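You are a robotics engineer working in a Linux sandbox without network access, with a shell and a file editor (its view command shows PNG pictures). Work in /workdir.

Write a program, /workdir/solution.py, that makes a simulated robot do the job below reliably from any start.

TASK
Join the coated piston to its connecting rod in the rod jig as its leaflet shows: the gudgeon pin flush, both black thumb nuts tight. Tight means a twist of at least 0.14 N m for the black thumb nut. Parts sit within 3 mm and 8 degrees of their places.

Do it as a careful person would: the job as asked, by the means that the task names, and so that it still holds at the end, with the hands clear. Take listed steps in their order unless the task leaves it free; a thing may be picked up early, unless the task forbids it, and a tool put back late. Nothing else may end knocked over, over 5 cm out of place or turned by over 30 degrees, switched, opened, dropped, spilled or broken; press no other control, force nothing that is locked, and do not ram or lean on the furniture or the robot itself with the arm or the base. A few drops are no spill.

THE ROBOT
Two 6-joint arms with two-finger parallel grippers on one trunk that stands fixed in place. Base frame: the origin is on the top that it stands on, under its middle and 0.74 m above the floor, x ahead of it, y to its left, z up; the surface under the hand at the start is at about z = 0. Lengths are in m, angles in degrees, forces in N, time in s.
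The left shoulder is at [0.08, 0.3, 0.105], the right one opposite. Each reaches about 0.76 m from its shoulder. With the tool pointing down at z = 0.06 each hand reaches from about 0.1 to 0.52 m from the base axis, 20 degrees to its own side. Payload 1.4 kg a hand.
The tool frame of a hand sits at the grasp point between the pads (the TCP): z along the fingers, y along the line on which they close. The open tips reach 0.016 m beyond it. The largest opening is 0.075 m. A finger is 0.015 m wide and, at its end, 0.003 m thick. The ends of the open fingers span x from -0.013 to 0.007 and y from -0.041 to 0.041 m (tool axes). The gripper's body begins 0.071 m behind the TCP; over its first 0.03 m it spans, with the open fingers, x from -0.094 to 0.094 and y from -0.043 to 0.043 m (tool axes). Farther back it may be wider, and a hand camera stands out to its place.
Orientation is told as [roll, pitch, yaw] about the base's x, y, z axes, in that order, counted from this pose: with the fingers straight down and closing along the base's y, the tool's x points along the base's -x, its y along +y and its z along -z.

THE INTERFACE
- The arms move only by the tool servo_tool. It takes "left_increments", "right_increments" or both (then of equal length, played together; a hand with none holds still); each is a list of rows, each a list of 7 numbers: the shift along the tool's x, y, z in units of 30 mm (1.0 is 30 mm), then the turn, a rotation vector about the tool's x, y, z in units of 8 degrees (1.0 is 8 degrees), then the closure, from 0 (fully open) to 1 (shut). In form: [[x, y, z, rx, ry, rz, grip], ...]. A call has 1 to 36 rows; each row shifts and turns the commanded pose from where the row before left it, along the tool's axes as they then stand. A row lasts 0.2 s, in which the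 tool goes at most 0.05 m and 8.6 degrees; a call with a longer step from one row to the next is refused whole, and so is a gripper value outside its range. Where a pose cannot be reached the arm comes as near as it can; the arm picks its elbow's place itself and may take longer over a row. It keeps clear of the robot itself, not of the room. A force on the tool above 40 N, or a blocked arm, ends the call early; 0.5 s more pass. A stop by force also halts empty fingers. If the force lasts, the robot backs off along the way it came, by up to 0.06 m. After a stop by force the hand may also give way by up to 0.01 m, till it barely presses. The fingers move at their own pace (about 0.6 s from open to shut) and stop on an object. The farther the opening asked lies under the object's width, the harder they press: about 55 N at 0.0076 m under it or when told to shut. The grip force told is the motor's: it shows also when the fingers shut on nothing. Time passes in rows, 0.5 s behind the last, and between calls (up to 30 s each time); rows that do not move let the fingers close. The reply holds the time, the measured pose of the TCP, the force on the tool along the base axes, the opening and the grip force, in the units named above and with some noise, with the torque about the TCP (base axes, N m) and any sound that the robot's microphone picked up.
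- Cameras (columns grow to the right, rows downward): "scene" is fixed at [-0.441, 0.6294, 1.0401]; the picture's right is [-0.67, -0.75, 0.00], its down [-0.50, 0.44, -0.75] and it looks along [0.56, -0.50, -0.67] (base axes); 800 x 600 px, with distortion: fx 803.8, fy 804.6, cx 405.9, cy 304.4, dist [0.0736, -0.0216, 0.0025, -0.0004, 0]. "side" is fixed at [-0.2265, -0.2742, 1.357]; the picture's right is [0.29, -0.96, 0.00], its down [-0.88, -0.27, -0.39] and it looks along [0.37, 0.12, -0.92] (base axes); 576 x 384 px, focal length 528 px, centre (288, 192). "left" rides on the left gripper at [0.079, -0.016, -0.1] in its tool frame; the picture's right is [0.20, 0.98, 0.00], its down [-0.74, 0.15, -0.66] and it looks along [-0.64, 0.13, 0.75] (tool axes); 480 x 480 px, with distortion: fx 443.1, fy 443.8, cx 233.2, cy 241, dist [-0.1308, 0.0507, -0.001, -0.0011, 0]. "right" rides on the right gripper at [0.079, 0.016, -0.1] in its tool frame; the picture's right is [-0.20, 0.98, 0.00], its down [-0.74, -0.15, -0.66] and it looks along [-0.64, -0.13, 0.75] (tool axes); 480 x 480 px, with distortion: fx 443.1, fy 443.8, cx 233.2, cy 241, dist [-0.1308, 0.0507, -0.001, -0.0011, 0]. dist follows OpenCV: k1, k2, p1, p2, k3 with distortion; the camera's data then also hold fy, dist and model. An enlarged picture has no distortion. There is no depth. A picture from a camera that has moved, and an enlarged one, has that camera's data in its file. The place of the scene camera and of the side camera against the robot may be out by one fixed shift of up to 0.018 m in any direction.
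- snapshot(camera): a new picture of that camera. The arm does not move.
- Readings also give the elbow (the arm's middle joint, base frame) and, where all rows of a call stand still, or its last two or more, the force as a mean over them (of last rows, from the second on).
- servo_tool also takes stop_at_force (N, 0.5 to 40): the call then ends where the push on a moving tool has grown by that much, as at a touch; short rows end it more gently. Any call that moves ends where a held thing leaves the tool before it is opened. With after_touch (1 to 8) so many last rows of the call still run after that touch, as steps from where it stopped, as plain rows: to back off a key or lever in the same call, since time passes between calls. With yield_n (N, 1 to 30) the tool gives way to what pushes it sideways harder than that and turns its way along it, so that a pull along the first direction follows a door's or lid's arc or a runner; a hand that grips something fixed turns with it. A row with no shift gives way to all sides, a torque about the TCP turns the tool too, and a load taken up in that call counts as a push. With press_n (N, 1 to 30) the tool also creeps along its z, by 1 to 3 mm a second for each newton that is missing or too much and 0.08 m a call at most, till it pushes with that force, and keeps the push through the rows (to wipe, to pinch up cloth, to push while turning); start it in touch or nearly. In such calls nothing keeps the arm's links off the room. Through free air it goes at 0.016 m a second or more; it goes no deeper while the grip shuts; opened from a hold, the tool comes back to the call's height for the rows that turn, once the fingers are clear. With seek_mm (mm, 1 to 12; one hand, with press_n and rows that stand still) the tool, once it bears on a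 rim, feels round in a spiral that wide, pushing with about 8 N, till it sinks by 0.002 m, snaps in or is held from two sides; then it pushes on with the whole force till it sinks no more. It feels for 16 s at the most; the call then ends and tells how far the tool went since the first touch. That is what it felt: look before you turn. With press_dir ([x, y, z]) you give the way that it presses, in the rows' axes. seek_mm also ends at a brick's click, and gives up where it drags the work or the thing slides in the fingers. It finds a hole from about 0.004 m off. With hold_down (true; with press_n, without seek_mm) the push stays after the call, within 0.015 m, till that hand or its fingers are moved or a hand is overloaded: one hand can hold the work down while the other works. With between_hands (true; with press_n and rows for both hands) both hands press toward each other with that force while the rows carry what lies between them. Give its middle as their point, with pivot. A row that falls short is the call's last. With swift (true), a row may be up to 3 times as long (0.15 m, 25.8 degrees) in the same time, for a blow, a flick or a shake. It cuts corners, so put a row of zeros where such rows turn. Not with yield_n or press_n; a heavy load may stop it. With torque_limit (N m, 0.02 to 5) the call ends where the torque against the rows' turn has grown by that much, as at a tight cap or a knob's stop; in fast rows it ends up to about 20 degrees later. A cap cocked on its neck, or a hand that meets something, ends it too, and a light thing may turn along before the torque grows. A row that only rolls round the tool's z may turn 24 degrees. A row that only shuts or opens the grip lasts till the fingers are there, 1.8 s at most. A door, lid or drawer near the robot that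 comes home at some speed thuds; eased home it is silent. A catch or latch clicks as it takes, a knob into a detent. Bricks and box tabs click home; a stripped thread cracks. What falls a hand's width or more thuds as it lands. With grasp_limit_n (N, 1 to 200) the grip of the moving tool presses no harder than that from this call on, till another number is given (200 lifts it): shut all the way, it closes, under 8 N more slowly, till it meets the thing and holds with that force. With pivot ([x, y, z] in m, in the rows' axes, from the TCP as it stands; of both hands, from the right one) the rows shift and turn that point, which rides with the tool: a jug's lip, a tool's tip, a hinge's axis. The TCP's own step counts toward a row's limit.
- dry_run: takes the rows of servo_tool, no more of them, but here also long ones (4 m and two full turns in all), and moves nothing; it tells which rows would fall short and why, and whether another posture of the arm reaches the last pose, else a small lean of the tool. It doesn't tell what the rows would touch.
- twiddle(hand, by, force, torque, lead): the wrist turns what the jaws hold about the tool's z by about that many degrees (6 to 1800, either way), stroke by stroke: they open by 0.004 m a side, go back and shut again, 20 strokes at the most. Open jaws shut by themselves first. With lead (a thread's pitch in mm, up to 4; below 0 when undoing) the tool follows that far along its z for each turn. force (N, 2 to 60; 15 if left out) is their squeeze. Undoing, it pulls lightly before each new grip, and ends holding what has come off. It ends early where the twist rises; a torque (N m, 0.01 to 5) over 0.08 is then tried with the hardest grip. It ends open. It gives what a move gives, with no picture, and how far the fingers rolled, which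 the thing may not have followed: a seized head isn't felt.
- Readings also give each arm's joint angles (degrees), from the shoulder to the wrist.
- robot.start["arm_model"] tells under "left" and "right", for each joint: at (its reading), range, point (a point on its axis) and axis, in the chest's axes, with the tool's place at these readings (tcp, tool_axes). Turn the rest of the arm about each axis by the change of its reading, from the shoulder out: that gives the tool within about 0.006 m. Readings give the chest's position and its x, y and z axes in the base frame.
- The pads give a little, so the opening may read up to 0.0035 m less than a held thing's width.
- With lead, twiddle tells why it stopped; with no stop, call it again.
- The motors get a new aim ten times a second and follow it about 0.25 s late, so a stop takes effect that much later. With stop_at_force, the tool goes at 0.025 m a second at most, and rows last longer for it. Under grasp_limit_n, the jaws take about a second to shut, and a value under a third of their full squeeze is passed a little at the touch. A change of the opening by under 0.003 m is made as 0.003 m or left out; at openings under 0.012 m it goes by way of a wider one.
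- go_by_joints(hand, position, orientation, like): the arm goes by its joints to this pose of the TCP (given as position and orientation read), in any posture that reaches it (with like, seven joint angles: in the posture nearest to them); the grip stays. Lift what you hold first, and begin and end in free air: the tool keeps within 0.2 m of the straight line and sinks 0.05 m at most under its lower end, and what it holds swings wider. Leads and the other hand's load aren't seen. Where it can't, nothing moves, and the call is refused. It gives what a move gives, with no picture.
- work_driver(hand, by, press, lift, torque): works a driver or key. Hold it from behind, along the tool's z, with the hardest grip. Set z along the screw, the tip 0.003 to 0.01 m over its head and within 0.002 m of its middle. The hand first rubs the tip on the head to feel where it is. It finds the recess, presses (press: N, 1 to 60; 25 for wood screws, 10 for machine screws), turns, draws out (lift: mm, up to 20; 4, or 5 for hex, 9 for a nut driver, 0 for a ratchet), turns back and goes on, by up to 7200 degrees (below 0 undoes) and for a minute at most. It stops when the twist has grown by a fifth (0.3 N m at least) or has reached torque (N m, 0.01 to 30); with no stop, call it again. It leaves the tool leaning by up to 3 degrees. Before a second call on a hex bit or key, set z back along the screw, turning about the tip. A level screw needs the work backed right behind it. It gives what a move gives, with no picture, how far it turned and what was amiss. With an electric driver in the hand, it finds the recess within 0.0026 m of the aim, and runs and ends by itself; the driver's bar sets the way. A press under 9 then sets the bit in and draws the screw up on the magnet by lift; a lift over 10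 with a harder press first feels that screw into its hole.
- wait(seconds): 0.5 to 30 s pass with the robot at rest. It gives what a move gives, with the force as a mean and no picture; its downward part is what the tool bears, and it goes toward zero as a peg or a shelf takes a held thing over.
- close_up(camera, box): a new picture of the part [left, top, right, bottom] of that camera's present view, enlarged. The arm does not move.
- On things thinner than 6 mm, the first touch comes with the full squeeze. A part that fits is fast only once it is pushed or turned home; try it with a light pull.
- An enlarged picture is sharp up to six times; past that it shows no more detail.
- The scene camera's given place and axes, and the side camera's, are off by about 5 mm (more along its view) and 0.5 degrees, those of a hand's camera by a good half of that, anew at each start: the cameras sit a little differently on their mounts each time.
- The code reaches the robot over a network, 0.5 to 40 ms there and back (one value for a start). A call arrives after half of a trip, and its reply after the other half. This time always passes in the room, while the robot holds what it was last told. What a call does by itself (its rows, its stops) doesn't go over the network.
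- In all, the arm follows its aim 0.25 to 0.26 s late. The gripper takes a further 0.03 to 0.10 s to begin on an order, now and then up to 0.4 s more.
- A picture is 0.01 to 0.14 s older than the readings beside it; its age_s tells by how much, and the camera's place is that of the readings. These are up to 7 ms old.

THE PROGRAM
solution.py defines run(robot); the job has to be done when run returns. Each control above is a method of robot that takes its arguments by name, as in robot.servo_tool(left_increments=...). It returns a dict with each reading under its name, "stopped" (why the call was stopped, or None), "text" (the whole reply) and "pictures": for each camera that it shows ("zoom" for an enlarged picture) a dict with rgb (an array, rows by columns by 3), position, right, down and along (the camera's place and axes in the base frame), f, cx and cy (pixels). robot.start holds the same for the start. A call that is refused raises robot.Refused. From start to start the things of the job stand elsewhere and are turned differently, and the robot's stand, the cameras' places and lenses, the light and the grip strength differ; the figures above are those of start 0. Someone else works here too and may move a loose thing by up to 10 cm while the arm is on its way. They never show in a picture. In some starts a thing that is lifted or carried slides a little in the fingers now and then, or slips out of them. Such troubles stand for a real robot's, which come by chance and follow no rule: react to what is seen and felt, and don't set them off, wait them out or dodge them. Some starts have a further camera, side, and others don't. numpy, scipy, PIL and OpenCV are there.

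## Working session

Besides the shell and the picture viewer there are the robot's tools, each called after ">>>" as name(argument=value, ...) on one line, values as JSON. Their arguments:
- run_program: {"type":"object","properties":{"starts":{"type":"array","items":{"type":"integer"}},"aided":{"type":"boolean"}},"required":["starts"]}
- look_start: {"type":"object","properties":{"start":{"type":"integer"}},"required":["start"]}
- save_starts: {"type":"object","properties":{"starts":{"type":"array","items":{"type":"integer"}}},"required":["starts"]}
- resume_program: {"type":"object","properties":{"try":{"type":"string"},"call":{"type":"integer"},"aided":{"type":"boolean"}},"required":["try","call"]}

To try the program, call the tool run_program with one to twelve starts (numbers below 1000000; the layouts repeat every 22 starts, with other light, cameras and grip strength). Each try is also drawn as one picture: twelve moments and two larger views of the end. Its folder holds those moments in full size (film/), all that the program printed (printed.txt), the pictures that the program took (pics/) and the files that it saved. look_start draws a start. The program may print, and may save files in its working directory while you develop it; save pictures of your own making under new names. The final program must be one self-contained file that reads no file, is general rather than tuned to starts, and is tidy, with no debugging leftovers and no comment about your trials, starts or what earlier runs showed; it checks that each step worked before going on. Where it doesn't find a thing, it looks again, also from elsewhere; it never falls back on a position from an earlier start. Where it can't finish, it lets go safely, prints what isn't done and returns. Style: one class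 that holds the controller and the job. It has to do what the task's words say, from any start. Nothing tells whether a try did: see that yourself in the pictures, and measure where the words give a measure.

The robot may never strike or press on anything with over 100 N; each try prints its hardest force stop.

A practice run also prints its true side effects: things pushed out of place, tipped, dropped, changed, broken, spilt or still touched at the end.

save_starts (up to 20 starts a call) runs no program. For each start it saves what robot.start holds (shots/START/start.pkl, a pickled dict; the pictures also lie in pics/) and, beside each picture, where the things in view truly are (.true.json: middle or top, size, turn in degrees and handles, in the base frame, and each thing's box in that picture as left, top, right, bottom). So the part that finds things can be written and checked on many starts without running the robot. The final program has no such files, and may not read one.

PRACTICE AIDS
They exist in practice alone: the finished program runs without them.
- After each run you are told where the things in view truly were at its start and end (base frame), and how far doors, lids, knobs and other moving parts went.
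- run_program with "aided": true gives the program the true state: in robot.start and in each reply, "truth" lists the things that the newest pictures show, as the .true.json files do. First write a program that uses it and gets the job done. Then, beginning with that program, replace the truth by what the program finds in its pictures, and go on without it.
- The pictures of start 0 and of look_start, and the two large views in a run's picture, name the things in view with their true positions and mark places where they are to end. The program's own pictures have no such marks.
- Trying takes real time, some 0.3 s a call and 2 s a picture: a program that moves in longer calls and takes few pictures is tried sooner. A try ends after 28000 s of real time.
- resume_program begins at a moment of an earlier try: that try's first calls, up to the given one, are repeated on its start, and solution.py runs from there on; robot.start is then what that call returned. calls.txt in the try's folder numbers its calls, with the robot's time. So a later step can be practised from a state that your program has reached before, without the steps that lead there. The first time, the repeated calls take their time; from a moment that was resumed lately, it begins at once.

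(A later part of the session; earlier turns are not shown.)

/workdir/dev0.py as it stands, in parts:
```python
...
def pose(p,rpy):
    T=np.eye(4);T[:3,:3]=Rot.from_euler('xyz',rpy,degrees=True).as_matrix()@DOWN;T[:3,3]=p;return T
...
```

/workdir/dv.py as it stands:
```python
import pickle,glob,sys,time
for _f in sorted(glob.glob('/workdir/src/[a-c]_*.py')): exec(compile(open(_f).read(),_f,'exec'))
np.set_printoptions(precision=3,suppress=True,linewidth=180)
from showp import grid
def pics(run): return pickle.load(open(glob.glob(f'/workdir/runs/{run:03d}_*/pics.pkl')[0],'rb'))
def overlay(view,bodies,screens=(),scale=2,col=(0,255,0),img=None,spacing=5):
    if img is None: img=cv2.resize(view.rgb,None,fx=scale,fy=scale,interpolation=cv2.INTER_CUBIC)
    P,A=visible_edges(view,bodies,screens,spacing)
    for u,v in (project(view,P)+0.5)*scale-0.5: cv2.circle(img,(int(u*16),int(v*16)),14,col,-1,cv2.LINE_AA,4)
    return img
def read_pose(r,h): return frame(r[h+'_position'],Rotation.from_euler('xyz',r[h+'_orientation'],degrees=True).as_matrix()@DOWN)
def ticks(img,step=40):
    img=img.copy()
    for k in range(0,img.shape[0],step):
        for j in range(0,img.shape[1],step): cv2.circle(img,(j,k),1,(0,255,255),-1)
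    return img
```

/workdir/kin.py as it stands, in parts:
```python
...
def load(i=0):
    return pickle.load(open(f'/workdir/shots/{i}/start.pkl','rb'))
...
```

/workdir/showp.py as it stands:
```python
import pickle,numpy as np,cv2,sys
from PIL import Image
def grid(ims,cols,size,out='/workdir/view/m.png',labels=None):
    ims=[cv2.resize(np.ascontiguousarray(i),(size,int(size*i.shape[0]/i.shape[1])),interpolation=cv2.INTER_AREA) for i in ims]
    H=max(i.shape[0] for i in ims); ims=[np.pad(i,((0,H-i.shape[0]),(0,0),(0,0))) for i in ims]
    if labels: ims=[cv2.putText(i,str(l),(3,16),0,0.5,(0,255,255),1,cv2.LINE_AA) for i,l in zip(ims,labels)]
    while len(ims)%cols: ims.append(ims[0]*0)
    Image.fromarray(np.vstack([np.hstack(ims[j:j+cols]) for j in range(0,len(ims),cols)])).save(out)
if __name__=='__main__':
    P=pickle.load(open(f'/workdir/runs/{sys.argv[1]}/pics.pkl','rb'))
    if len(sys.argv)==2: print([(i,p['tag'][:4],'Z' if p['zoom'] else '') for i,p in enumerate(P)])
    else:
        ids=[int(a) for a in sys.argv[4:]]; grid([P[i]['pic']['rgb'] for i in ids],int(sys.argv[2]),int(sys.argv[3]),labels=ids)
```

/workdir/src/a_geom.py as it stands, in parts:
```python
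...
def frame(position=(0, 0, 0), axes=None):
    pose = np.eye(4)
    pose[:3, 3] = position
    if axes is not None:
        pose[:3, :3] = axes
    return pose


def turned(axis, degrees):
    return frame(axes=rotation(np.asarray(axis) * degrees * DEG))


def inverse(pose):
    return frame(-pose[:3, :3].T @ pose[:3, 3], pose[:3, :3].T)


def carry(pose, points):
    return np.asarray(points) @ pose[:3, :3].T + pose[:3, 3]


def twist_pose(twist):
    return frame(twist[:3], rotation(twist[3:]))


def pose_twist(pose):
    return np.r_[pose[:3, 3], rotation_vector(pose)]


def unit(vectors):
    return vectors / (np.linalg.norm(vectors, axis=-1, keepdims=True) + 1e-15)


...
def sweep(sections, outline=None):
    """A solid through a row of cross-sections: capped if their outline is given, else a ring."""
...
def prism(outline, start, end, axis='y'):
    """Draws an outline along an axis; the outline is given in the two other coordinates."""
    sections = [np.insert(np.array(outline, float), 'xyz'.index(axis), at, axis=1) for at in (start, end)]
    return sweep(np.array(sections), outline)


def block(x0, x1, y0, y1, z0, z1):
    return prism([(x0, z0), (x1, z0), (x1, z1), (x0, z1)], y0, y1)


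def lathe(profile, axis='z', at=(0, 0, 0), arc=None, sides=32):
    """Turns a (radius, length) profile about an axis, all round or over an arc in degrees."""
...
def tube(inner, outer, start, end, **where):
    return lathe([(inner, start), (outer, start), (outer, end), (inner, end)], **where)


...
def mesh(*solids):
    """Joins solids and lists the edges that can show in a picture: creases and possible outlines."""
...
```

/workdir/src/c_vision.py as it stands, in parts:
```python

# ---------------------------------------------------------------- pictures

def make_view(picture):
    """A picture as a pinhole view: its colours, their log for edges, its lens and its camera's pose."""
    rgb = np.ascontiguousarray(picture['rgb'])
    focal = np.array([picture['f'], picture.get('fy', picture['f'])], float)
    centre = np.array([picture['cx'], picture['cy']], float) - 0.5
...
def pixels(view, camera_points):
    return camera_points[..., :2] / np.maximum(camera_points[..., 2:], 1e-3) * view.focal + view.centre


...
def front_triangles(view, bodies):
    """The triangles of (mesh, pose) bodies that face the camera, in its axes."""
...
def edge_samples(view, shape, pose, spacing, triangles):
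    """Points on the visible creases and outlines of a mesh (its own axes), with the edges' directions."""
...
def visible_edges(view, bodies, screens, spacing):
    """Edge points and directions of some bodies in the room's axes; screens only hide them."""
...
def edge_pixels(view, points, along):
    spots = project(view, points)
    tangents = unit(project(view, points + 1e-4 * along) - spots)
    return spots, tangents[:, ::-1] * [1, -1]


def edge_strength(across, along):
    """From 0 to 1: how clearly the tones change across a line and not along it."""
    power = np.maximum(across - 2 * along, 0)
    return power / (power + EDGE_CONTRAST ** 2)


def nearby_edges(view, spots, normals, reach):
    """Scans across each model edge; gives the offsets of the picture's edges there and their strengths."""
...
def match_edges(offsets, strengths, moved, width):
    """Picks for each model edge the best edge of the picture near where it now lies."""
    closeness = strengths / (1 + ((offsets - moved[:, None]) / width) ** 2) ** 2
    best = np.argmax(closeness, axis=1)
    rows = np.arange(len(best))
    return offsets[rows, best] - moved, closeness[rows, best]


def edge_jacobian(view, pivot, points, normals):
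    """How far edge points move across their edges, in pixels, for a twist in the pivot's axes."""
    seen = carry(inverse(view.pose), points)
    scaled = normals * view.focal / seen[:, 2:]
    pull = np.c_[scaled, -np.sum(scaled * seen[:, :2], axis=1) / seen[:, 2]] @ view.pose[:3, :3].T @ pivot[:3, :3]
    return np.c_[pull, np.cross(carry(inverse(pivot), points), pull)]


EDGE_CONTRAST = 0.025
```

View /workdir/view/m.png

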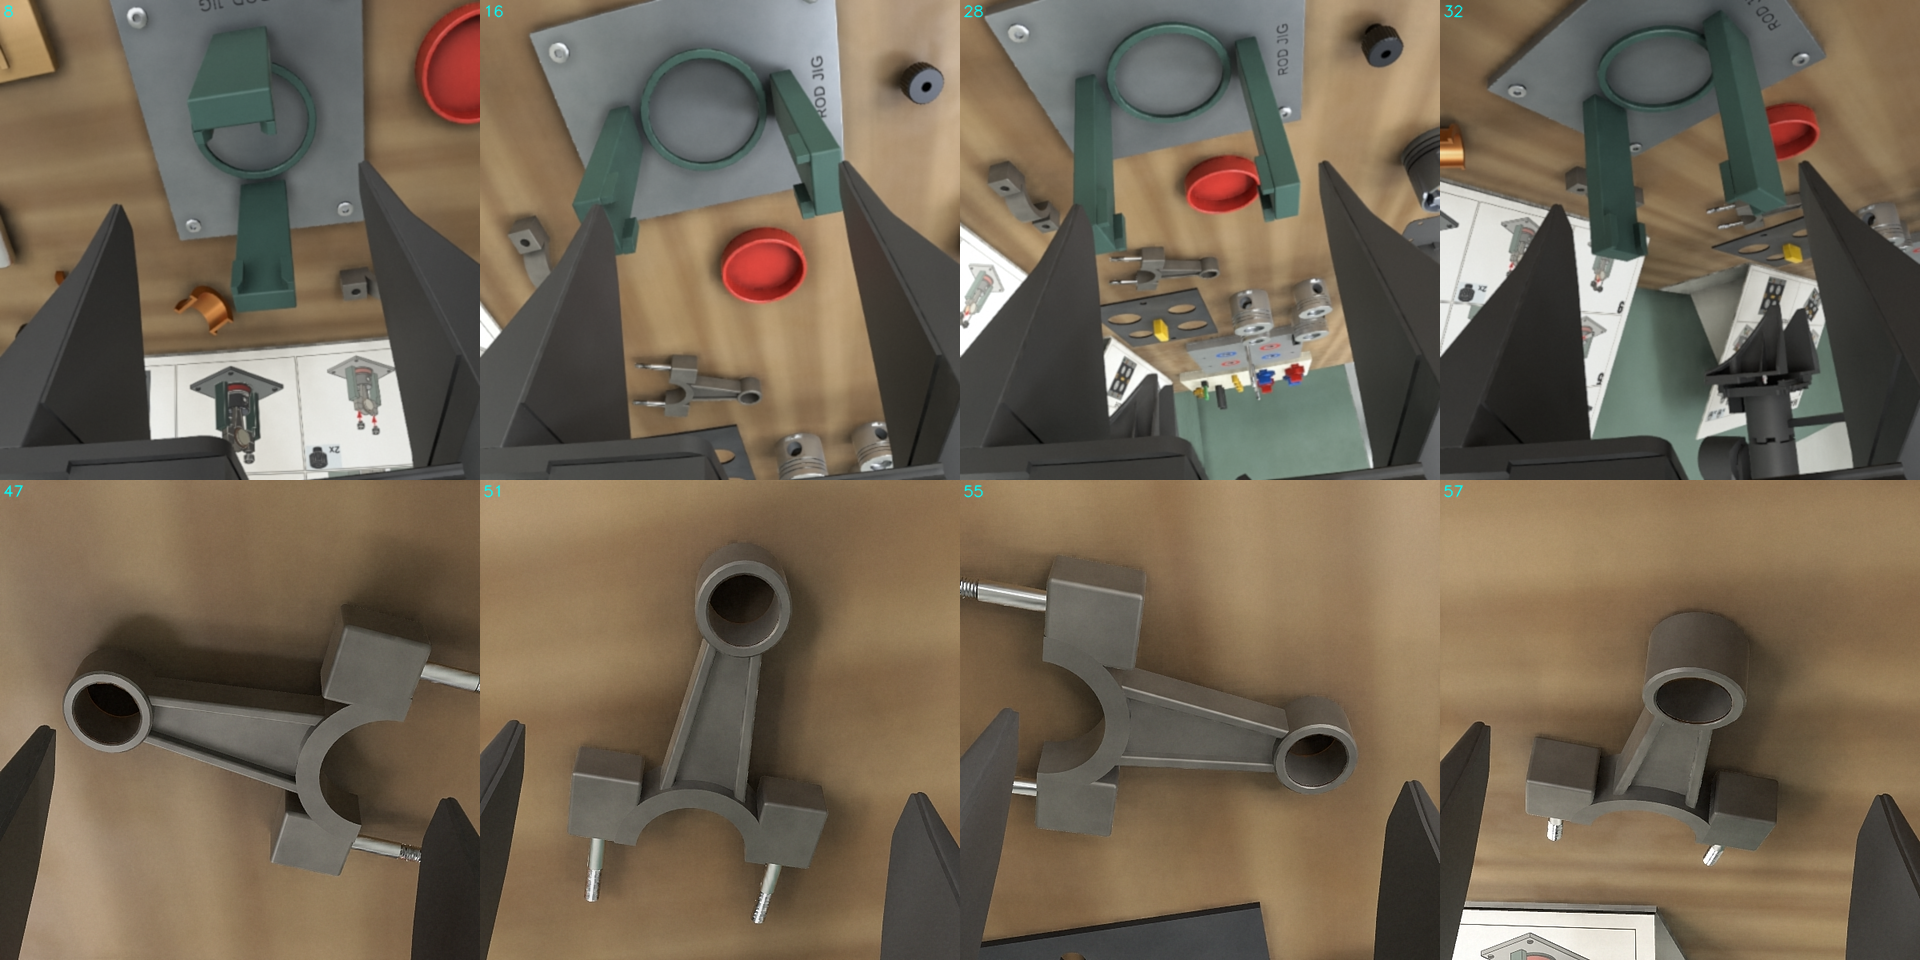

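```bash
cd /workdir; python3 - <<'EOF'
s=open('src/c_vision.py').read().replace("\n\nEDGE_CONTRAST = 0.025\n","")
s=s.replace("# ---------------------------------------------------------------- pictures\n","# ---------------------------------------------------------------- pictures\n\nEDGE_CONTRAST = 0.025\nPIXEL_NOISE = 2.0\n\n")
s+='''

def fit(views, bodies, screens, pivot, spread, reaches=(12, 6, 3), start=np.eye(4), spacing=5):
    """Moves bodies as one till their edges lie on the pictures' edges.

    The spread tells how far they may be from where they are given, as a twist in the pivot's axes.
    The result holds the move, the share of the edges that were found and the twist's covariance."""
    twist = pose_twist(inverse(pivot) @ start @ pivot)
    prior = np.diag(1 / np.square(spread)) if np.ndim(spread) == 1 else np.linalg.inv(spread)
    information, found = prior, np.zeros(0)
    for reach in reaches:
        move = pivot @ twist_pose(twist) @ inverse(pivot)
        scans = []
        for view in views:
            points, along = visible_edges(view, [(shape, move @ pose) for shape, pose in bodies], screens, spacing)
            if len(points):
                spots, normals = edge_pixels(view, points, along)
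                scans.append((*nearby_edges(view, spots, normals, reach),
                              edge_jacobian(view, move @ pivot, points, normals)))
        if not scans:
            break
        offsets, strengths, jacobian = (np.concatenate(each) for each in zip(*scans))
        step = np.zeros(6)
        for width in np.geomspace(reach * 0.7, max(reach * 0.3, 1.2), 5):
            gaps, weights = match_edges(offsets, strengths, jacobian @ step, width)
            weighted = jacobian.T * weights / max(PIXEL_NOISE, width) ** 2
            information = weighted @ jacobian + prior
            step += np.linalg.solve(information, weighted @ gaps - prior @ (twist + step))
        found = match_edges(offsets, strengths, jacobian @ step, 2.5)[1]
        twist = pose_twist(twist_pose(twist) @ twist_pose(step))
    return Record(move=pivot @ twist_pose(twist) @ inverse(pivot), twist=twist, count=len(found),
                  score=found.sum() / (len(found) + 5), covariance=np.linalg.inv(information))


def responses(view, shrink):
    """Edge strengths in eight directions, on a picture shrunk by a factor."""
    if shrink not in view.responses:
        tones = cv2.resize(view.tones, None, fx=1 / shrink, fy=1 / shrink, interpolation=cv2.INTER_AREA)
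        dx, dy = (cv2.Sobel(tones, -1, *order, scale=1 / 8) for order in ((1, 0), (0, 1)))
        xx, xy, yy = (np.sum(each, axis=2) / shrink for each in (dx * dx, dx * dy, dy * dy))
        maps = []
        for angle in np.arange(8) * np.pi / 8:
            across = xx * np.cos(angle) ** 2 + xy * np.sin(2 * angle) + yy * np.sin(angle) ** 2
            strength = edge_strength(across, xx + yy - across).astype(np.float32)
            maps.append(cv2.GaussianBlur(strength, (0, 0), 0.7))
        view.responses[shrink] = maps
    return view.responses[shrink]


def best_shift(view, bodies, screens, reach, shrink=2):
    """Slides the bodies' edges over the picture; gives the best shift in pixels and its score."""
    points, along = visible_edges(view, bodies, screens, 3 * shrink)
    if len(points) < 8:
        return np.zeros(2), 0.0
    spots, normals = edge_pixels(view, points, along)
    reach = int(reach / shrink) + 1
    maps = [np.pad(each, reach + 1) for each in responses(view, shrink)]
    directions = np.round(np.arctan2(normals[:, 1], normals[:, 0]) * 8 / np.pi).astype(int) % 8
    total = np.zeros((2 * reach + 1, 2 * reach + 1), np.float32)
    for (u, v), direction in zip(np.round((spots + 0.5) / shrink + 0.5).astype(int), directions):
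        total += maps[direction][v:v + 2 * reach + 1, u:u + 2 * reach + 1]
    v, u = np.unravel_index(np.argmax(total), total.shape)
    return (np.array([u, v]) - reach) * shrink, total[v, u] / (len(points) + 5)


def sideways(view, point, shift):
    """The move square to the line of sight that shifts a point by so many pixels."""
    depth = carry(inverse(view.pose), point)[2]
    return frame(view.pose[:3, :2] @ (shift / view.focal * depth))
'''
open('src/c_vision.py','w').write(s)
EOF
cat >> dv.py <<'EOF'
def shape_fit(build,params,groups,poses,free,reaches=(10,6,4,3,3),spread=(.01,.01,.01,.1,.1,.1),psig=3.0,verbose=True):
    """groups: list of lists of views sharing one pose. build(params)->mesh"""
    params=dict(params); p0=dict(params); poses=[p.copy() for p in poses]; n=len(free); G=len(groups); init=[p.copy() for p in poses]
    for reach in reaches:
        m=build(params); dm=[(build({**params,k:params[k]+0.01}).points-m.points)/0.01 for k in free]
        O=[];S=[];Js=[]
        for g,(views,T) in enumerate(zip(groups,poses)):
            for v in views:
                s=edge_samples(v,m,T,4,front_triangles(v,[(m,T)]+v.screens))
                if not len(s.points): continue
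                P=carry(T,s.points); spots,nrm=edge_pixels(v,P,s.along@T[:3,:3].T)
                o,st=nearby_edges(v,spots,nrm,reach); Jp=edge_jacobian(v,T,P,nrm)
                J=np.zeros((len(P),n+6*G)); J[:,n+6*g:n+6*g+6]=Jp
                for k,d in enumerate(dm): J[:,k]=np.sum(Jp[:,:3]*(d[s.edges[:,0]]*(1-s.share)+d[s.edges[:,1]]*s.share),axis=1)
                O.append(o);S.append(st);Js.append(J)
        O,S,J=map(np.concatenate,(O,S,Js))
        pri=np.diag(1/np.r_[[psig]*n,np.tile(spread,G)]**2); x0=np.r_[[params[k]-p0[k] for k in free],np.concatenate([pose_twist(inverse(a)@b) for a,b in zip(init,poses)])]
        step=np.zeros(J.shape[1])
        for w in np.geomspace(reach*.7,max(reach*.3,1.0),6):
            gaps,wt=match_edges(O,S,J@step,w); W=J.T*wt/max(2,w)**2; H=W@J+pri
            step+=np.linalg.solve(H,W@gaps-pri@(x0+step))
        for k,s_ in zip(free,step): params[k]+=s_
        poses=[T@twist_pose(step[n+6*g:n+6*g+6]) for g,T in enumerate(poses)]
    sd=np.sqrt(np.diag(np.linalg.inv(H)))
    if verbose: print('score %.2f'%wt.mean(),' '.join('%s=%.2f(%.2f)'%(k,params[k],sd[i]) for i,k in enumerate(free)))
    return params,poses
def tri(views,uvs):
    A=np.zeros((3,3));b=np.zeros(3)
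    for v,uv in zip(views,uvs):
        d=unit(v.pose[:3,:3]@np.r_[(np.array(uv)-v.centre)/v.focal,1]); M=np.eye(3)-np.outer(d,d); A+=M;b+=M@v.pose[:3,3]
    return np.linalg.solve(A,b)
EOF
cat > t1.py <<'EOF'
from dv import *
P=pics(7)
V=[make_view(P[i]['pic']) for i in (0,2,4,6)]
print([P[i]['read']['right_grip_width'] for i in (0,2,4,6)])
for i in (0,8,46): 
    h=P[i]['hand']; print(inverse(read_pose(P[i]['read'],h))@make_view(P[i]['pic']).pose)
ims=[]
for v in (V[0],V[2]):
    im=cv2.resize(np.clip(v.rgb[120:].astype(float)*1.9,0,255).astype(np.uint8),None,fx=2,fy=2,interpolation=cv2.INTER_CUBIC); ims.append(im)
grid(ims,2,960)
EOF
python3 t1.py
```

```text
[0.075, 0.0491, 0.0231, 0.0]
[[-0.201 -0.739 -0.644  0.079]
 [ 0.98  -0.151 -0.133  0.016]
 [ 0.001 -0.657  0.754 -0.1  ]
 [ 0.     0.     0.     1.   ]]
[[-0.202 -0.738 -0.644  0.08 ]
 [ 0.979 -0.151 -0.133  0.016]
 [ 0.001 -0.657  0.754 -0.1  ]
 [ 0.     0.     0.     1.   ]]
[[ 0.203 -0.738 -0.643  0.08 ]
 [ 0.979  0.153  0.134 -0.017]
 [-0.001 -0.657  0.754 -0.101]
 [ 0.     0.     0.     1.   ]]
```

View /workdir/view/m.png

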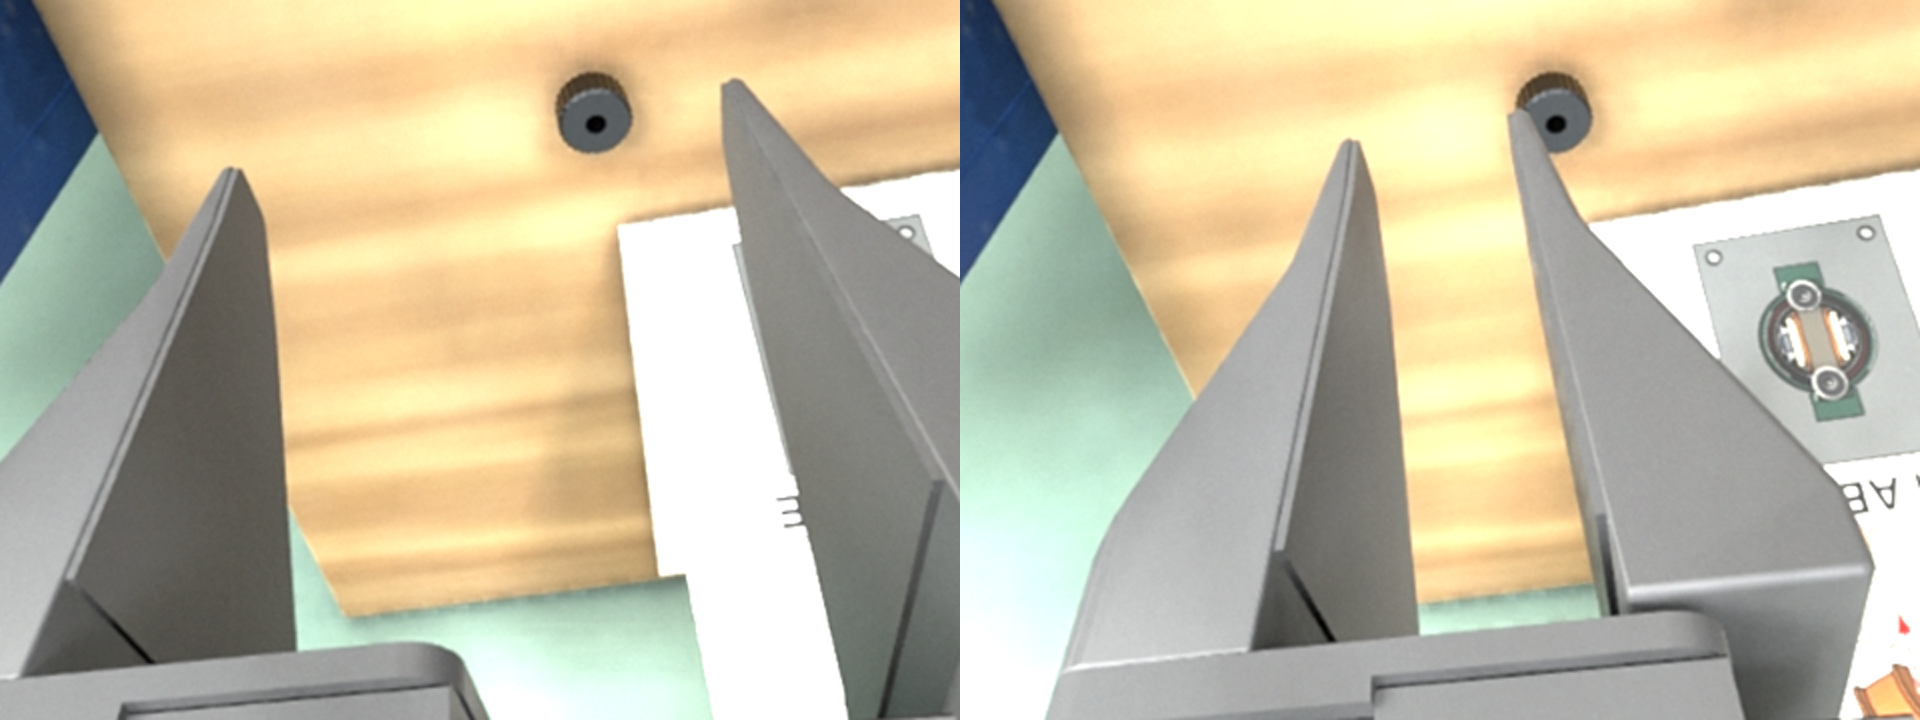

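```bash
cd /workdir; cat > t1.py <<'EOF'
from dv import *
P=pics(7)
V=[make_view(P[i]['pic']) for i in (0,4)]
T=read_pose(P[0]['read'],'right'); C=inverse(T)@V[0].pose
def t(side,a,b):
    for v,w in zip(V,(0.075,0.0231)): v.pose=frame([0,-side*w/2,0])@C
    return (tri(V,[(a[0]/2,a[1]/2+120),((b[0]-960)/2,b[1]/2+120)])*1000).round(1)
print('tip front',t(-1,(238,168),(1356,141)),t(1,(735,79),(1520,111)))
print('tip back',t(-1,(264,216),(1376,193)),t(1,(722,140),(1511,160)))
print('pad rear',t(-1,(76,585),(1285,548)),t(1,(932,480),(1598,516)))
def onx(side,b,x):
    v=V[1]; v.pose=frame([0,-side*0.0231/2,0])@C
    d=v.pose[:3,:3]@np.r_[(np.array([(b[0]-960)/2,b[1]/2+120])-v.centre)/v.focal,1]; return ((v.pose[:3,3]+d*(x/1000-v.pose[0,3])/d[0])*1000).round(1)
for x in (7,10): print(x,[onx(1,b,x) for b in [(1532,120),(1585,220),(1835,487),(1870,565),(1630,585)]])
def ony(side,b,y):
    v=V[0]; v.pose=frame([0,-side*0.075/2,0])@C
    d=v.pose[:3,:3]@np.r_[(np.array([b[0]/2,b[1]/2+120])-v.centre)/v.focal,1]; return ((v.pose[:3,3]+d*(y/1000-v.pose[1,3])/d[1])*1000).round(1)
print([ony(-1,b,0) for b in [(238,168),(264,216),(275,330),(296,650),(76,585)]])
# jig
V=[make_view(P[i]['pic']) for i in (8,16,28,32)]
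print('corner +x-y',tri([V[1],V[2],V[3]],[(50,33),(25,3),(48,88)]))
print('ring',tri(V,[(256,118),(224,110),(208,72),(218,68)]))
print('post top',tri([V[0],V[2]],[(296,305),(163,250)]), tri([V[1],V[2]],[(358,207),(338,213)]))
EOF
python3 t1.py
```

```text
tip front [ 4.3  0.9 14.1] [ 4.9  3.5 14.1]
tip back [-5.8  1.6 13.9] [-3.1  0.9 11.7]
pad rear [  5.3  -1.5 -55.4] [  4.8   5.2 -54.6]
7 [array([7. , 5. , 7.7]), array([  7. ,   9.4, -15.8]), array([  7. ,  25.7, -55.9]), array([  7. ,  25.9, -63.1]), array([  7. ,   6.9, -62.8])]
10 [array([10. ,  5. ,  3.3]), array([ 10. ,   9.2, -19.3]), array([ 10. ,  24.8, -57.7]), array([ 10. ,  25. , -64.6]), array([ 10. ,   6.8, -64.4])]
[array([ 3.1,  0. , 16.1]), array([-8.4,  0. , 17.5]), array([-21.1,   0. ,   2.6]), array([-50.2,   0. , -38.1]), array([  7.1,   0. , -57. ])]
corner +x-y [ 0.361 -0.107  0.025]
ring [ 0.294 -0.047  0.021]
post top [ 0.33  -0.038  0.116] [ 0.244 -0.041  0.111]
```

```bash
cd /workdir; python3 - <<'EOF'
s=open('dv.py').read()
s=s.replace("""        m=build(params); dm=[(build({**params,k:params[k]+0.01}).points-m.points)/0.01 for k in free]
""","        cache={}\n")
s=s.replace("""            for v in views:
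                s=edge_samples""","""            for v in views:
                key=getattr(v,'key',())
                if key not in cache:
                    m=build(params,*key); cache[key]=m,[(build({**params,k:params[k]+0.01},*key).points-m.points)/0.01 for k in free]
                m,dm=cache[key]
                s=edge_samples""")
open('dv.py','w').write(s)
EOF
cat > t1.py <<'EOF'
from dv import *
import json
from PIL import Image
Z=[15.5,2,-16,-38,-56,-63.5]
p=dict(z0=15.5,b0=-5,b1=-19,b2=-33,b3=-50,b4=-70,b5=-88,f0=5,f5=6.5,i5=3,o0=2.5,o1=4.5,o2=7.5,o3=15,o4=24,o5=24,z2=-16,z4=-56,z5=-63.5,z1=2)
def build(p,w):
    S=[]
    for side in (1,-1):
        sec=[]
        for k,z in enumerate([p['z0'],p['z1'],p['z2'],-38,p['z4'],p['z5']]):
            t=(15.5-z)/79; f=p['f0']+(p['f5']-p['f0'])*t; i=p['i5']*t
            sec.append([(x,side*(y+w*500),z) for x,y in [(p['b%d'%k],i),(f,i),(f,p['o%d'%k]),(p['b%d'%k],p['o%d'%k]*(1 if k in(0,4,5) else .8))]])
        S.append(sweep(np.array(sec),[(0,0),(1,0),(1,1),(0,1)]))
    return mesh(*S)
body=mesh(block(-94,10,-45,45,-100,-66))
groups=[];P=pics(7);g=[]
def prep(pic,r,h):
    v=make_view(pic); v.pose=inverse(read_pose(r,h))@v.pose; v.key=(round(r[h+'_grip_width'],4),); v.screens=[(body,np.eye(4))]; return v
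groups.append([prep(P[i]['pic'],P[i]['read'],'right') for i in range(8)])
for s in range(14):
    d=pickle.load(open(f'shots/{s}/start.pkl','rb'))
    for h in('left','right'): groups.append([prep(d['pictures'][h],d,h)])
poses=[]
for g in groups:
    v=g[0]; b=[(build(p,*v.key),np.eye(4))]; sh,sc=best_shift(v,b,[],30); poses.append(sideways(v,np.zeros(3),sh))
p,poses=shape_fit(build,p,groups,poses,[k for k in p if k not in('b5',)],reaches=(14,10,8,6,4,3,3),spread=(.004,.004,.004,.006,.006,.006))
tw=np.array([pose_twist(T) for T in poses])*[1e3,1e3,1e3,57,57,57]; print(tw.mean(0),tw.std(0),tw[0])
ims=[overlay(v,[(build(p,*v.key),T)]) for v,T in [(groups[0][0],poses[0]),(groups[0][5],poses[0]),(groups[1][0],poses[1])]]
grid(ims,3,640); pickle.dump((p,poses[0]),open('finger.pkl','wb'))
EOF
time python3 t1.py
```

```text
score 0.46 z0=15.31(0.53) b0=-6.36(0.68) b1=-20.09(1.10) b2=-32.32(0.71) b3=-52.55(0.79) b4=-70.00(3.00) f0=4.24(0.64) f5=7.94(0.64) i5=2.94(0.05) o0=2.99(0.09) o1=4.89(0.16) o2=6.90(0.11) o3=16.01(0.22) o4=23.76(0.10) o5=23.75(0.09) z2=-12.85(0.64) z4=-56.75(0.68) z5=-63.86(0.60) z1=2.32(1.13)
[ 0.219  0.433 -0.384  0.091 -0.007  0.055] [2.394 1.62  3.3   0.359 0.226 0.28 ] [ 0.318  1.148 -0.282  0.343 -0.658 -0.286]
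real	0m2.765s
user	0m3.979s
sys	0m0.335s
```

View /workdir/view/m.png

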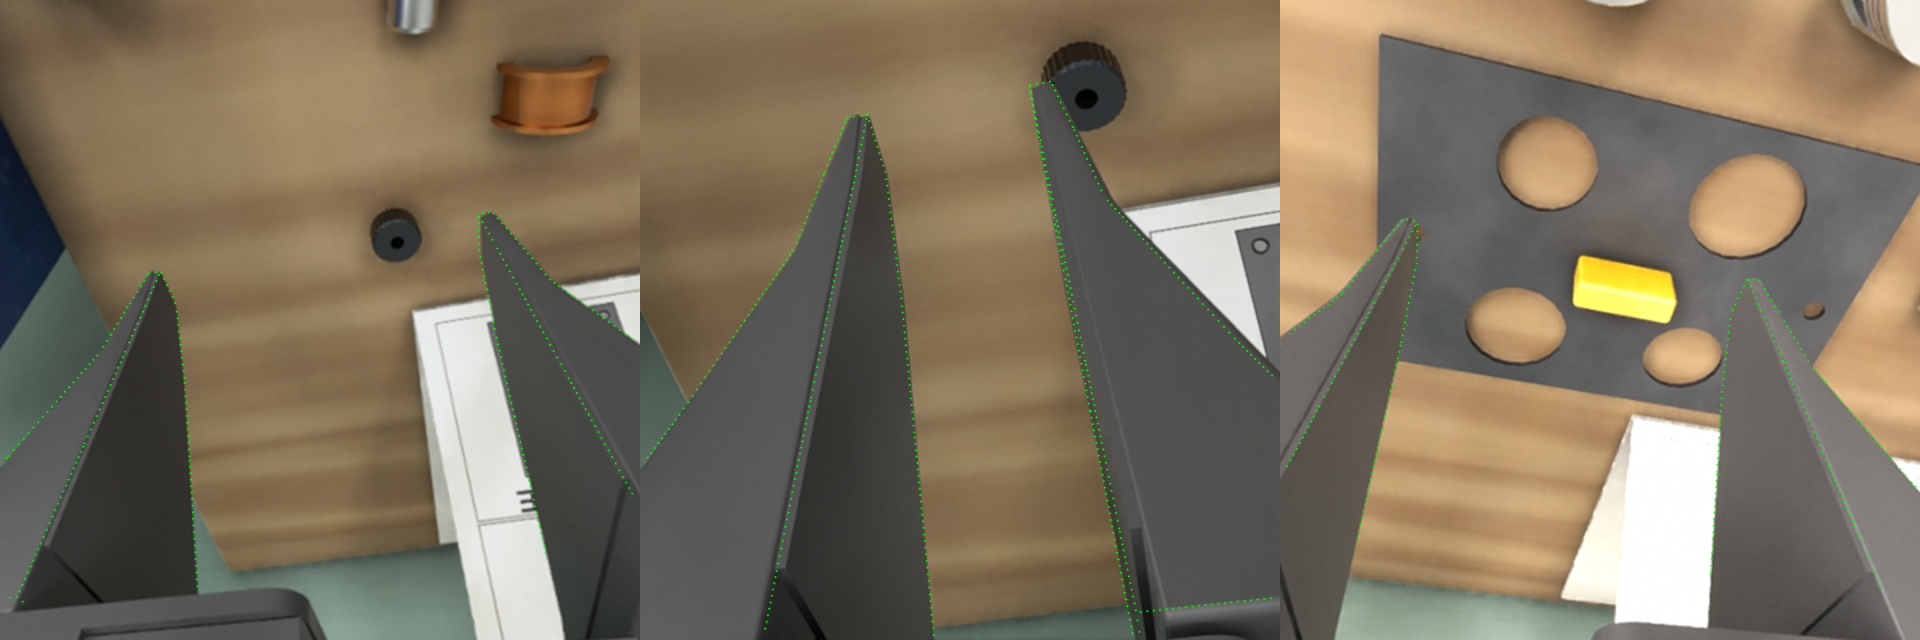

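```bash
cd /workdir; cat > src/b_models.py <<'EOF'


# ---------------------------------------------------------------- the robot's hand (tool axes)

# z, back x, front x, inner y, outer y at the back, outer y at the front
FINGER = [(15.3, -6.4, 4.2, 0.0, 3.0, 3.0), (2.3, -20.1, 4.9, 0.5, 3.9, 4.9), (-12.9, -32.3, 5.6, 1.1, 5.5, 6.9),
          (-38.0, -52.5, 6.7, 2.0, 12.8, 16.0), (-56.8, -70.0, 7.6, 2.7, 23.8, 23.8),
          (-63.9, -88.0, 7.9, 2.9, 23.8, 23.8)]


def finger(side):
    sections = [[(back, side * inner, z), (front, side * inner, z), (front, side * front_y, z), (back, side * back_y, z)]
                for z, back, front, inner, back_y, front_y in FINGER]
    return mesh(sweep(np.array(sections), [(0, 0), (1, 0), (1, 1), (0, 1)]))


FINGERS = {side: finger(side) for side in (-1, 1)}
PALM = mesh(block(-94, 11, -45, 45, -100, -65))


def hand_bodies(tool, opening):
    return [(FINGERS[side], tool @ frame((0, side * opening / 2, 0))) for side in (-1, 1)] + [(PALM, tool)]
EOF
cat >> dv.py <<'EOF'
def handview(p):
    v=make_view(p['pic']); h=p['hand']; r=p['read']; v.tool=read_pose(r,h); v.screens=hand_bodies(v.tool,r[h+'_grip_width']); return v
def grouped(P,tag):
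    G={}
    for i,p in enumerate(P):
        if p['tag']==tag: G.setdefault((p['hand'],p['read']['time_s']),[]).append(handview(p))
    return list(G.values())
def init_pose(views,m,T,yaws=(0,),reach=50,spread=(.01,.01,.01,.07,.07,.07)):
    best=None; v=views[0]
    for y in yaws:
        Y=T@turned(EZ,y) if np.ndim(y)==0 else T@y
        sh,sc=best_shift(v,[(m,Y)],[],reach)
        Y=sideways(v,carry(Y,m.middle),sh)@Y
        if len(yaws)>1 and best is not None and sc<0.6*best[2]: continue
        f=fit(views[:1],[(m,Y)],[],Y@frame(m.middle),np.array(spread),(14,8,4))
        if best is None or f.score>best[0]: best=(f.score,f.move@Y,sc)
    return best[1]
EOF
cat > t2.py <<'EOF'
from dv import *
p=dict(L=75,W=60,t=8,ri=29,ro=33,rh=4,x0=35,x1=47,py=13,top=105,lx=29,ly=9,lz=85,lt=105,lc=100,lyc=11,sx=63,sy=48,sr=5,sh=3)
def build(p):
    g=Record(**p); S=[block(-g.L,g.L,-g.W,g.W,0,g.t),tube(g.ri,g.ro,g.t,g.t+g.rh,sides=48)]
    for a in(1,-1):
        S.append(block(a*g.x0,a*g.x1,-g.py,g.py,g.t,g.top))
        for b in(1,-1):
            S.append(prism([(b*g.ly,g.lz),(b*g.py,g.lz),(b*g.py,g.lt),(b*g.lyc,g.lt),(b*g.ly,g.lc)],a*g.lx,a*g.x0,'x'))
            S.append(tube(2,g.sr,g.t,g.t+g.sh,at=(a*g.sx,b*g.sy,0),sides=16))
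    return mesh(*S)
G=grouped(pics(7),'jig'); m=build(p)
poses=[init_pose(g,m,frame([0.283,-0.055,0])) for g in G]
p,poses=shape_fit(build,p,[g[:1] for g in G],poses,[k for k in p if k!='L'],reaches=(14,10,8,6,4,3),psig=5)
p,poses=shape_fit(build,p,G,poses,[k for k in p if k!='L'],reaches=(14,10,8,6,4,3,3))
for T in poses: print(pose_twist(T)*[1e3,1e3,1e3,57.3,57.3,57.3])
m=build(p)
grid([overlay(G[a][b],[(m,poses[a])]) for a,b in[(0,0),(2,0),(5,0),(0,2),(2,3),(5,1)]],3,600)
pickle.dump((p,poses),open('jig.pkl','wb'))
EOF
time python3 t2.py
```

```text
score 0.50 W=59.80(0.08) t=10.13(0.47) ri=29.91(0.06) ro=34.02(0.07) rh=3.74(0.15) x0=38.03(0.08) x1=48.76(0.08) py=13.29(0.05) top=104.59(0.50) lx=33.15(0.09) ly=8.52(0.15) lz=87.29(0.56) lt=105.12(0.52) lc=101.48(0.70) lyc=10.61(0.16) sx=63.07(0.14) sy=48.06(0.14) sr=4.86(0.09) sh=2.57(0.24)
score 0.45 W=59.53(0.03) t=12.17(0.40) ri=29.78(0.01) ro=34.26(0.02) rh=2.98(0.03) x0=38.17(0.02) x1=49.17(0.02) py=13.39(0.01) top=106.11(0.40) lx=33.36(0.02) ly=8.59(0.03) lz=88.53(0.40) lt=106.67(0.40) lc=102.85(0.41) lyc=10.85(0.02) sx=63.34(0.04) sy=48.20(0.05) sr=4.95(0.03) sh=1.81(0.08)
[300.26  -46.893  -0.472   1.82   -2.824  -1.138]
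[295.923 -43.205  -1.154   2.206  -2.582  -0.6  ]
[292.432 -42.538  -0.263   2.618  -2.495  -0.535]
[291.18  -44.268   1.764   2.799  -2.297  -0.752]
[301.187 -49.759   0.257   1.694  -2.675  -1.092]
[297.382 -47.466   4.717   1.917  -2.281  -1.069]
[296.28  -44.567  11.39    2.541  -2.133  -1.208]
real	0m3.707s
user	0m6.228s
sys	0m0.128s
```

View /workdir/view/m.png

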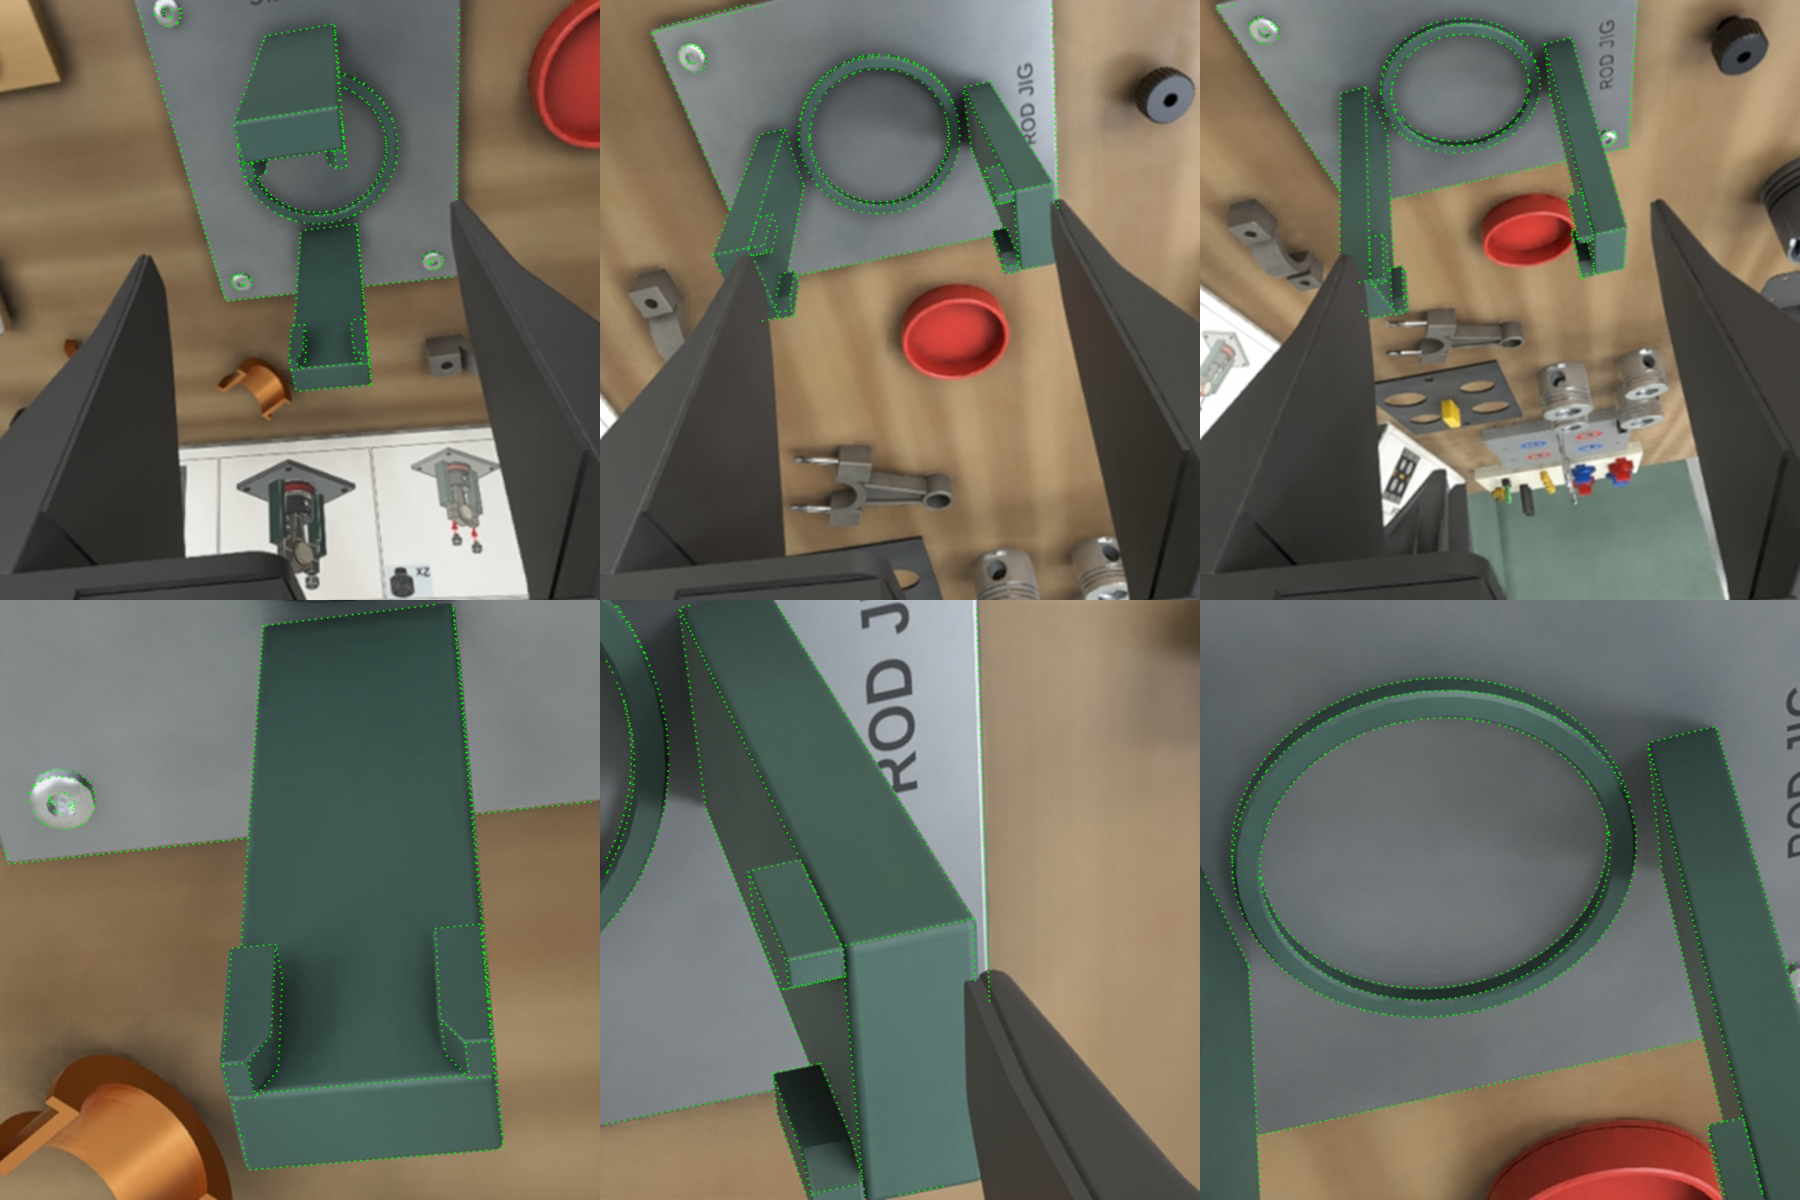

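```bash
cd /workdir; cat > parts_p.py <<'EOF'
from dv import *
def b_rod(p):
    g=Record(**p); S=[tube(g.si,g.so,-g.sw,g.sw,axis='y'),tube(g.bi,g.bo,-g.bw,g.bw,axis='y',at=(0,0,g.L),arc=(180,360))]
    z0,z1=8,g.L-g.bi-1
    S.append(prism([(-g.w0+1,z0),(g.w0-1,z0),(g.w1-1,z1),(-g.w1+1,z1)],-g.web,g.web))
    for a in(1,-1):
        S+=[block(a*g.k0,a*g.k1,-g.kw,g.kw,g.L-g.kh,g.L-.05),tube(0,g.tr,g.L-1,g.L+g.th,at=(a*g.tx,0,0),sides=16),
            prism([(a*g.w0,z0),(a*g.w1,z1+2),(a*(g.w1-g.fl),z1+2),(a*(g.w0-g.fl),z0)],-g.fw,g.fw)]
    return mesh(*S)
p_rod=dict(si=8,so=11,sw=9,bi=16,bo=21,bw=8,L=66,w0=7,w1=13,web=2,k0=18,k1=36,kw=8,kh=18,tr=2.5,th=30,tx=26,fl=2.5,fw=6)
def b_cap(p):
    g=Record(**p); S=[tube(g.bi,g.bo,-g.bw,g.bw,axis='y',arc=(0,180))]
    for a in(1,-1): S+=[block(a*g.k0,a*g.k1,-g.kw,g.kw,0.05,g.kh),tube(0,g.hr,1,g.kh+.05,at=(a*g.tx,0,0),sides=16)]
    return mesh(*S)
p_cap=dict(bi=16,bo=21,bw=8,k0=18,k1=36,kw=8,kh=14,hr=3,tx=26)
def b_shell(p):
    g=Record(**p); return mesh(lathe([(g.ri,-g.w),(g.rf,-g.w),(g.rf,-g.wi),(g.ro,-g.wi),(g.ro,g.wi),(g.rf,g.wi),(g.rf,g.w),(g.ri,g.w)],axis='y',arc=(180+g.a,360-g.a)))
p_shell=dict(ri=13,ro=15.5,rf=19,w=11,wi=8.7,a=0)
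def b_spool(p):
    g=Record(**p); return mesh(lathe([(0,-g.w),(g.rf,-g.w),(g.rf,-g.wi),(g.ro,-g.wi),(g.ro,g.wi),(g.rf,g.wi),(g.rf,g.w),(0,g.w)],axis='y'))
p_spool=dict(ro=13,rf=16,w=16,wi=12)
def b_nut(p):
    g=Record(**p); return mesh(lathe([(g.ri,0),(g.rn,0),(g.rn,g.hn),(g.ro,g.hn),(g.ro,g.h-g.c),(g.ro-g.c,g.h),(g.ri,g.h)]))
p_nut=dict(ri=2.8,rn=5.5,hn=7,ro=10,h=19,c=0.8)
def b_pin(p):
    g=Record(**p); return mesh(tube(g.ri,g.ro,-g.w,g.w,axis='y'))
p_pin=dict(ri=4,ro=7,w=24)
def b_cup(p):
    g=Record(**p); return mesh(lathe([(0,0),(g.ro,0),(g.ro,g.h),(g.ri,g.h),(g.ri,g.f),(0,g.f)],sides=48))
p_cup=dict(ro=29,ri=26.3,h=15,f=3)
def b_piston(p):
    g=Record(**p); S=[lathe([(0,0),(g.ro,0),(g.ro,g.h),(g.ri,g.h),(g.ri,8),(0,8)],sides=48)]
    for a in(1,-1):
        S+=[block(-g.bx,g.bx,a*g.by,a*(g.ri-2),8,g.bh),tube(0,g.br,a*(g.by-.05),a*(g.ro),axis='y',at=(0,0,g.bz))]
    return mesh(*S)
p_piston=dict(ro=25,ri=22.5,h=46,bx=12,by=10,bh=41,br=7.5,bz=26)
B=dict(rod=b_rod,cap=b_cap,shell=b_shell,spool=b_spool,nut=b_nut,pin=b_pin,cup=b_cup,piston=b_piston)
PP=dict(rod=p_rod,cap=p_cap,shell=p_shell,spool=p_spool,nut=p_nut,pin=p_pin,cup=p_cup,piston=p_piston)
EOF
cat > t3.py <<'EOF'
from parts_p import *
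P6,P7=pics(6),pics(7)
lie=turned(EY,90)@turned(EZ,90)
Y=lambda R,n=24:[inverse(R)@turned(EZ,a)@R for a in np.arange(n)*360/n]
I=np.eye(4)
sets=dict(rod=[(P7,'rod',[0.305,0.205,0.009],lie,[inverse(lie)@turned(EZ,a)@lie for a in range(-40,30,5)])],
 cap=[(P6,'cap',[0.469,-0.1725,0],I,Y(I,36)[:18]),(P7,'cap',[0.411,0.025,0],I,Y(I,36)[:18])],
 shell=[(P6,'shellA',[0.152,-0.027,0.019],I,Y(I)[:12]),(P6,'shellB',[0.42,-0.245,0],turned(EX,180),Y(turned(EX,180))[:12])],
 spool=[(P6,'spool',[0.31,-0.23,0.017],I,[y@turned(EX,t) for y in Y(I)[:12] for t in(-15,15)])],nut=[(P6,'nut',[0.231,-0.178,0],I,[I])],pin=[(P7,'pin',[0.336,-0.247,0.007],I,Y(I)[:12])],
 cup=[(P6,'cup',[0.303,0.072,0],I,[I])],piston=[(P6,'piston',[0.16,0.13,0],I,Y(I)[:12]),(P7,'piston',[0.10,0.075,0],I,Y(I)[:12])])
out={};ims=[]
for name in sys.argv[1:] or sets:
    p=PP[name]; m=B[name](p); G=[];poses=[]
    for P,tag,pos,R,ys in sets[name]:
        for g in grouped(P,tag):
            G.append(g); poses.append(init_pose(g,m,frame(pos)@R,ys,60,(.005,.005,.005,.05,.05,.05)))
    p,poses=shape_fit(B[name],p,[g[:1] for g in G],poses,list(p),reaches=(10,8,6,4,3),spread=(.005,.005,.005,.08,.08,.08),verbose=False)
    print(name,end=' '); p,poses=shape_fit(B[name],p,G,poses,list(p),reaches=(16,12,8,6,4,3,3),spread=(.005,.005,.005,.08,.08,.08))
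    out[name]=p; m=B[name](p)
    for k in np.linspace(0,len(G)-1,2).astype(int): ims.append(overlay(G[k][1],[(m,poses[k])],spacing=7))
grid(ims,4,440); pickle.dump(out,open('parts.pkl','wb'))
EOF
time python3 t3.py
```

```text
rod score 0.53 si=8.32(0.08) so=11.02(0.11) sw=7.49(0.09) bi=15.97(0.15) bo=22.12(0.21) bw=7.54(0.09) L=71.19(0.66) w0=6.38(0.06) w1=12.26(0.12) web=1.73(0.11) k0=16.97(0.17) k1=35.33(0.33) kw=6.94(0.08) kh=20.94(0.20) tr=1.78(0.05) th=28.61(0.35) tx=26.77(0.25) fl=0.01(0.04) fw=5.48(0.06)
cap score 0.27 bi=16.06(0.34) bo=21.24(0.43) bw=7.54(0.16) k0=19.53(0.41) k1=35.29(0.71) kw=7.42(0.15) kh=14.92(0.31) hr=2.91(0.12) tx=26.76(0.56)
shell score 0.39 ri=12.79(0.13) ro=15.30(0.16) rf=18.21(0.19) w=9.56(0.10) wi=9.53(0.10) a=-0.78(0.16)
spool score 0.48 ro=13.82(0.19) rf=16.39(0.22) w=15.56(0.21) wi=11.42(0.16)
nut score 0.34 ri=2.93(0.05) rn=5.20(0.92) hn=6.88(1.29) ro=9.49(0.15) h=18.74(1.25) c=0.01(0.02)
pin score 0.36 ri=3.98(0.07) ro=5.84(0.08) w=25.10(0.36)
cup score 0.45 ro=29.41(0.37) ri=26.95(0.34) h=13.61(0.18) f=2.03(0.09)
piston score 0.44 ro=25.10(0.21) ri=23.37(0.20) h=45.25(0.38) bx=12.39(0.11) by=8.10(0.07) bh=40.01(0.34) br=8.24(0.08) bz=29.13(0.26)
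real	0m7.883s
user	0m12.027s
sys	0m0.178s
```

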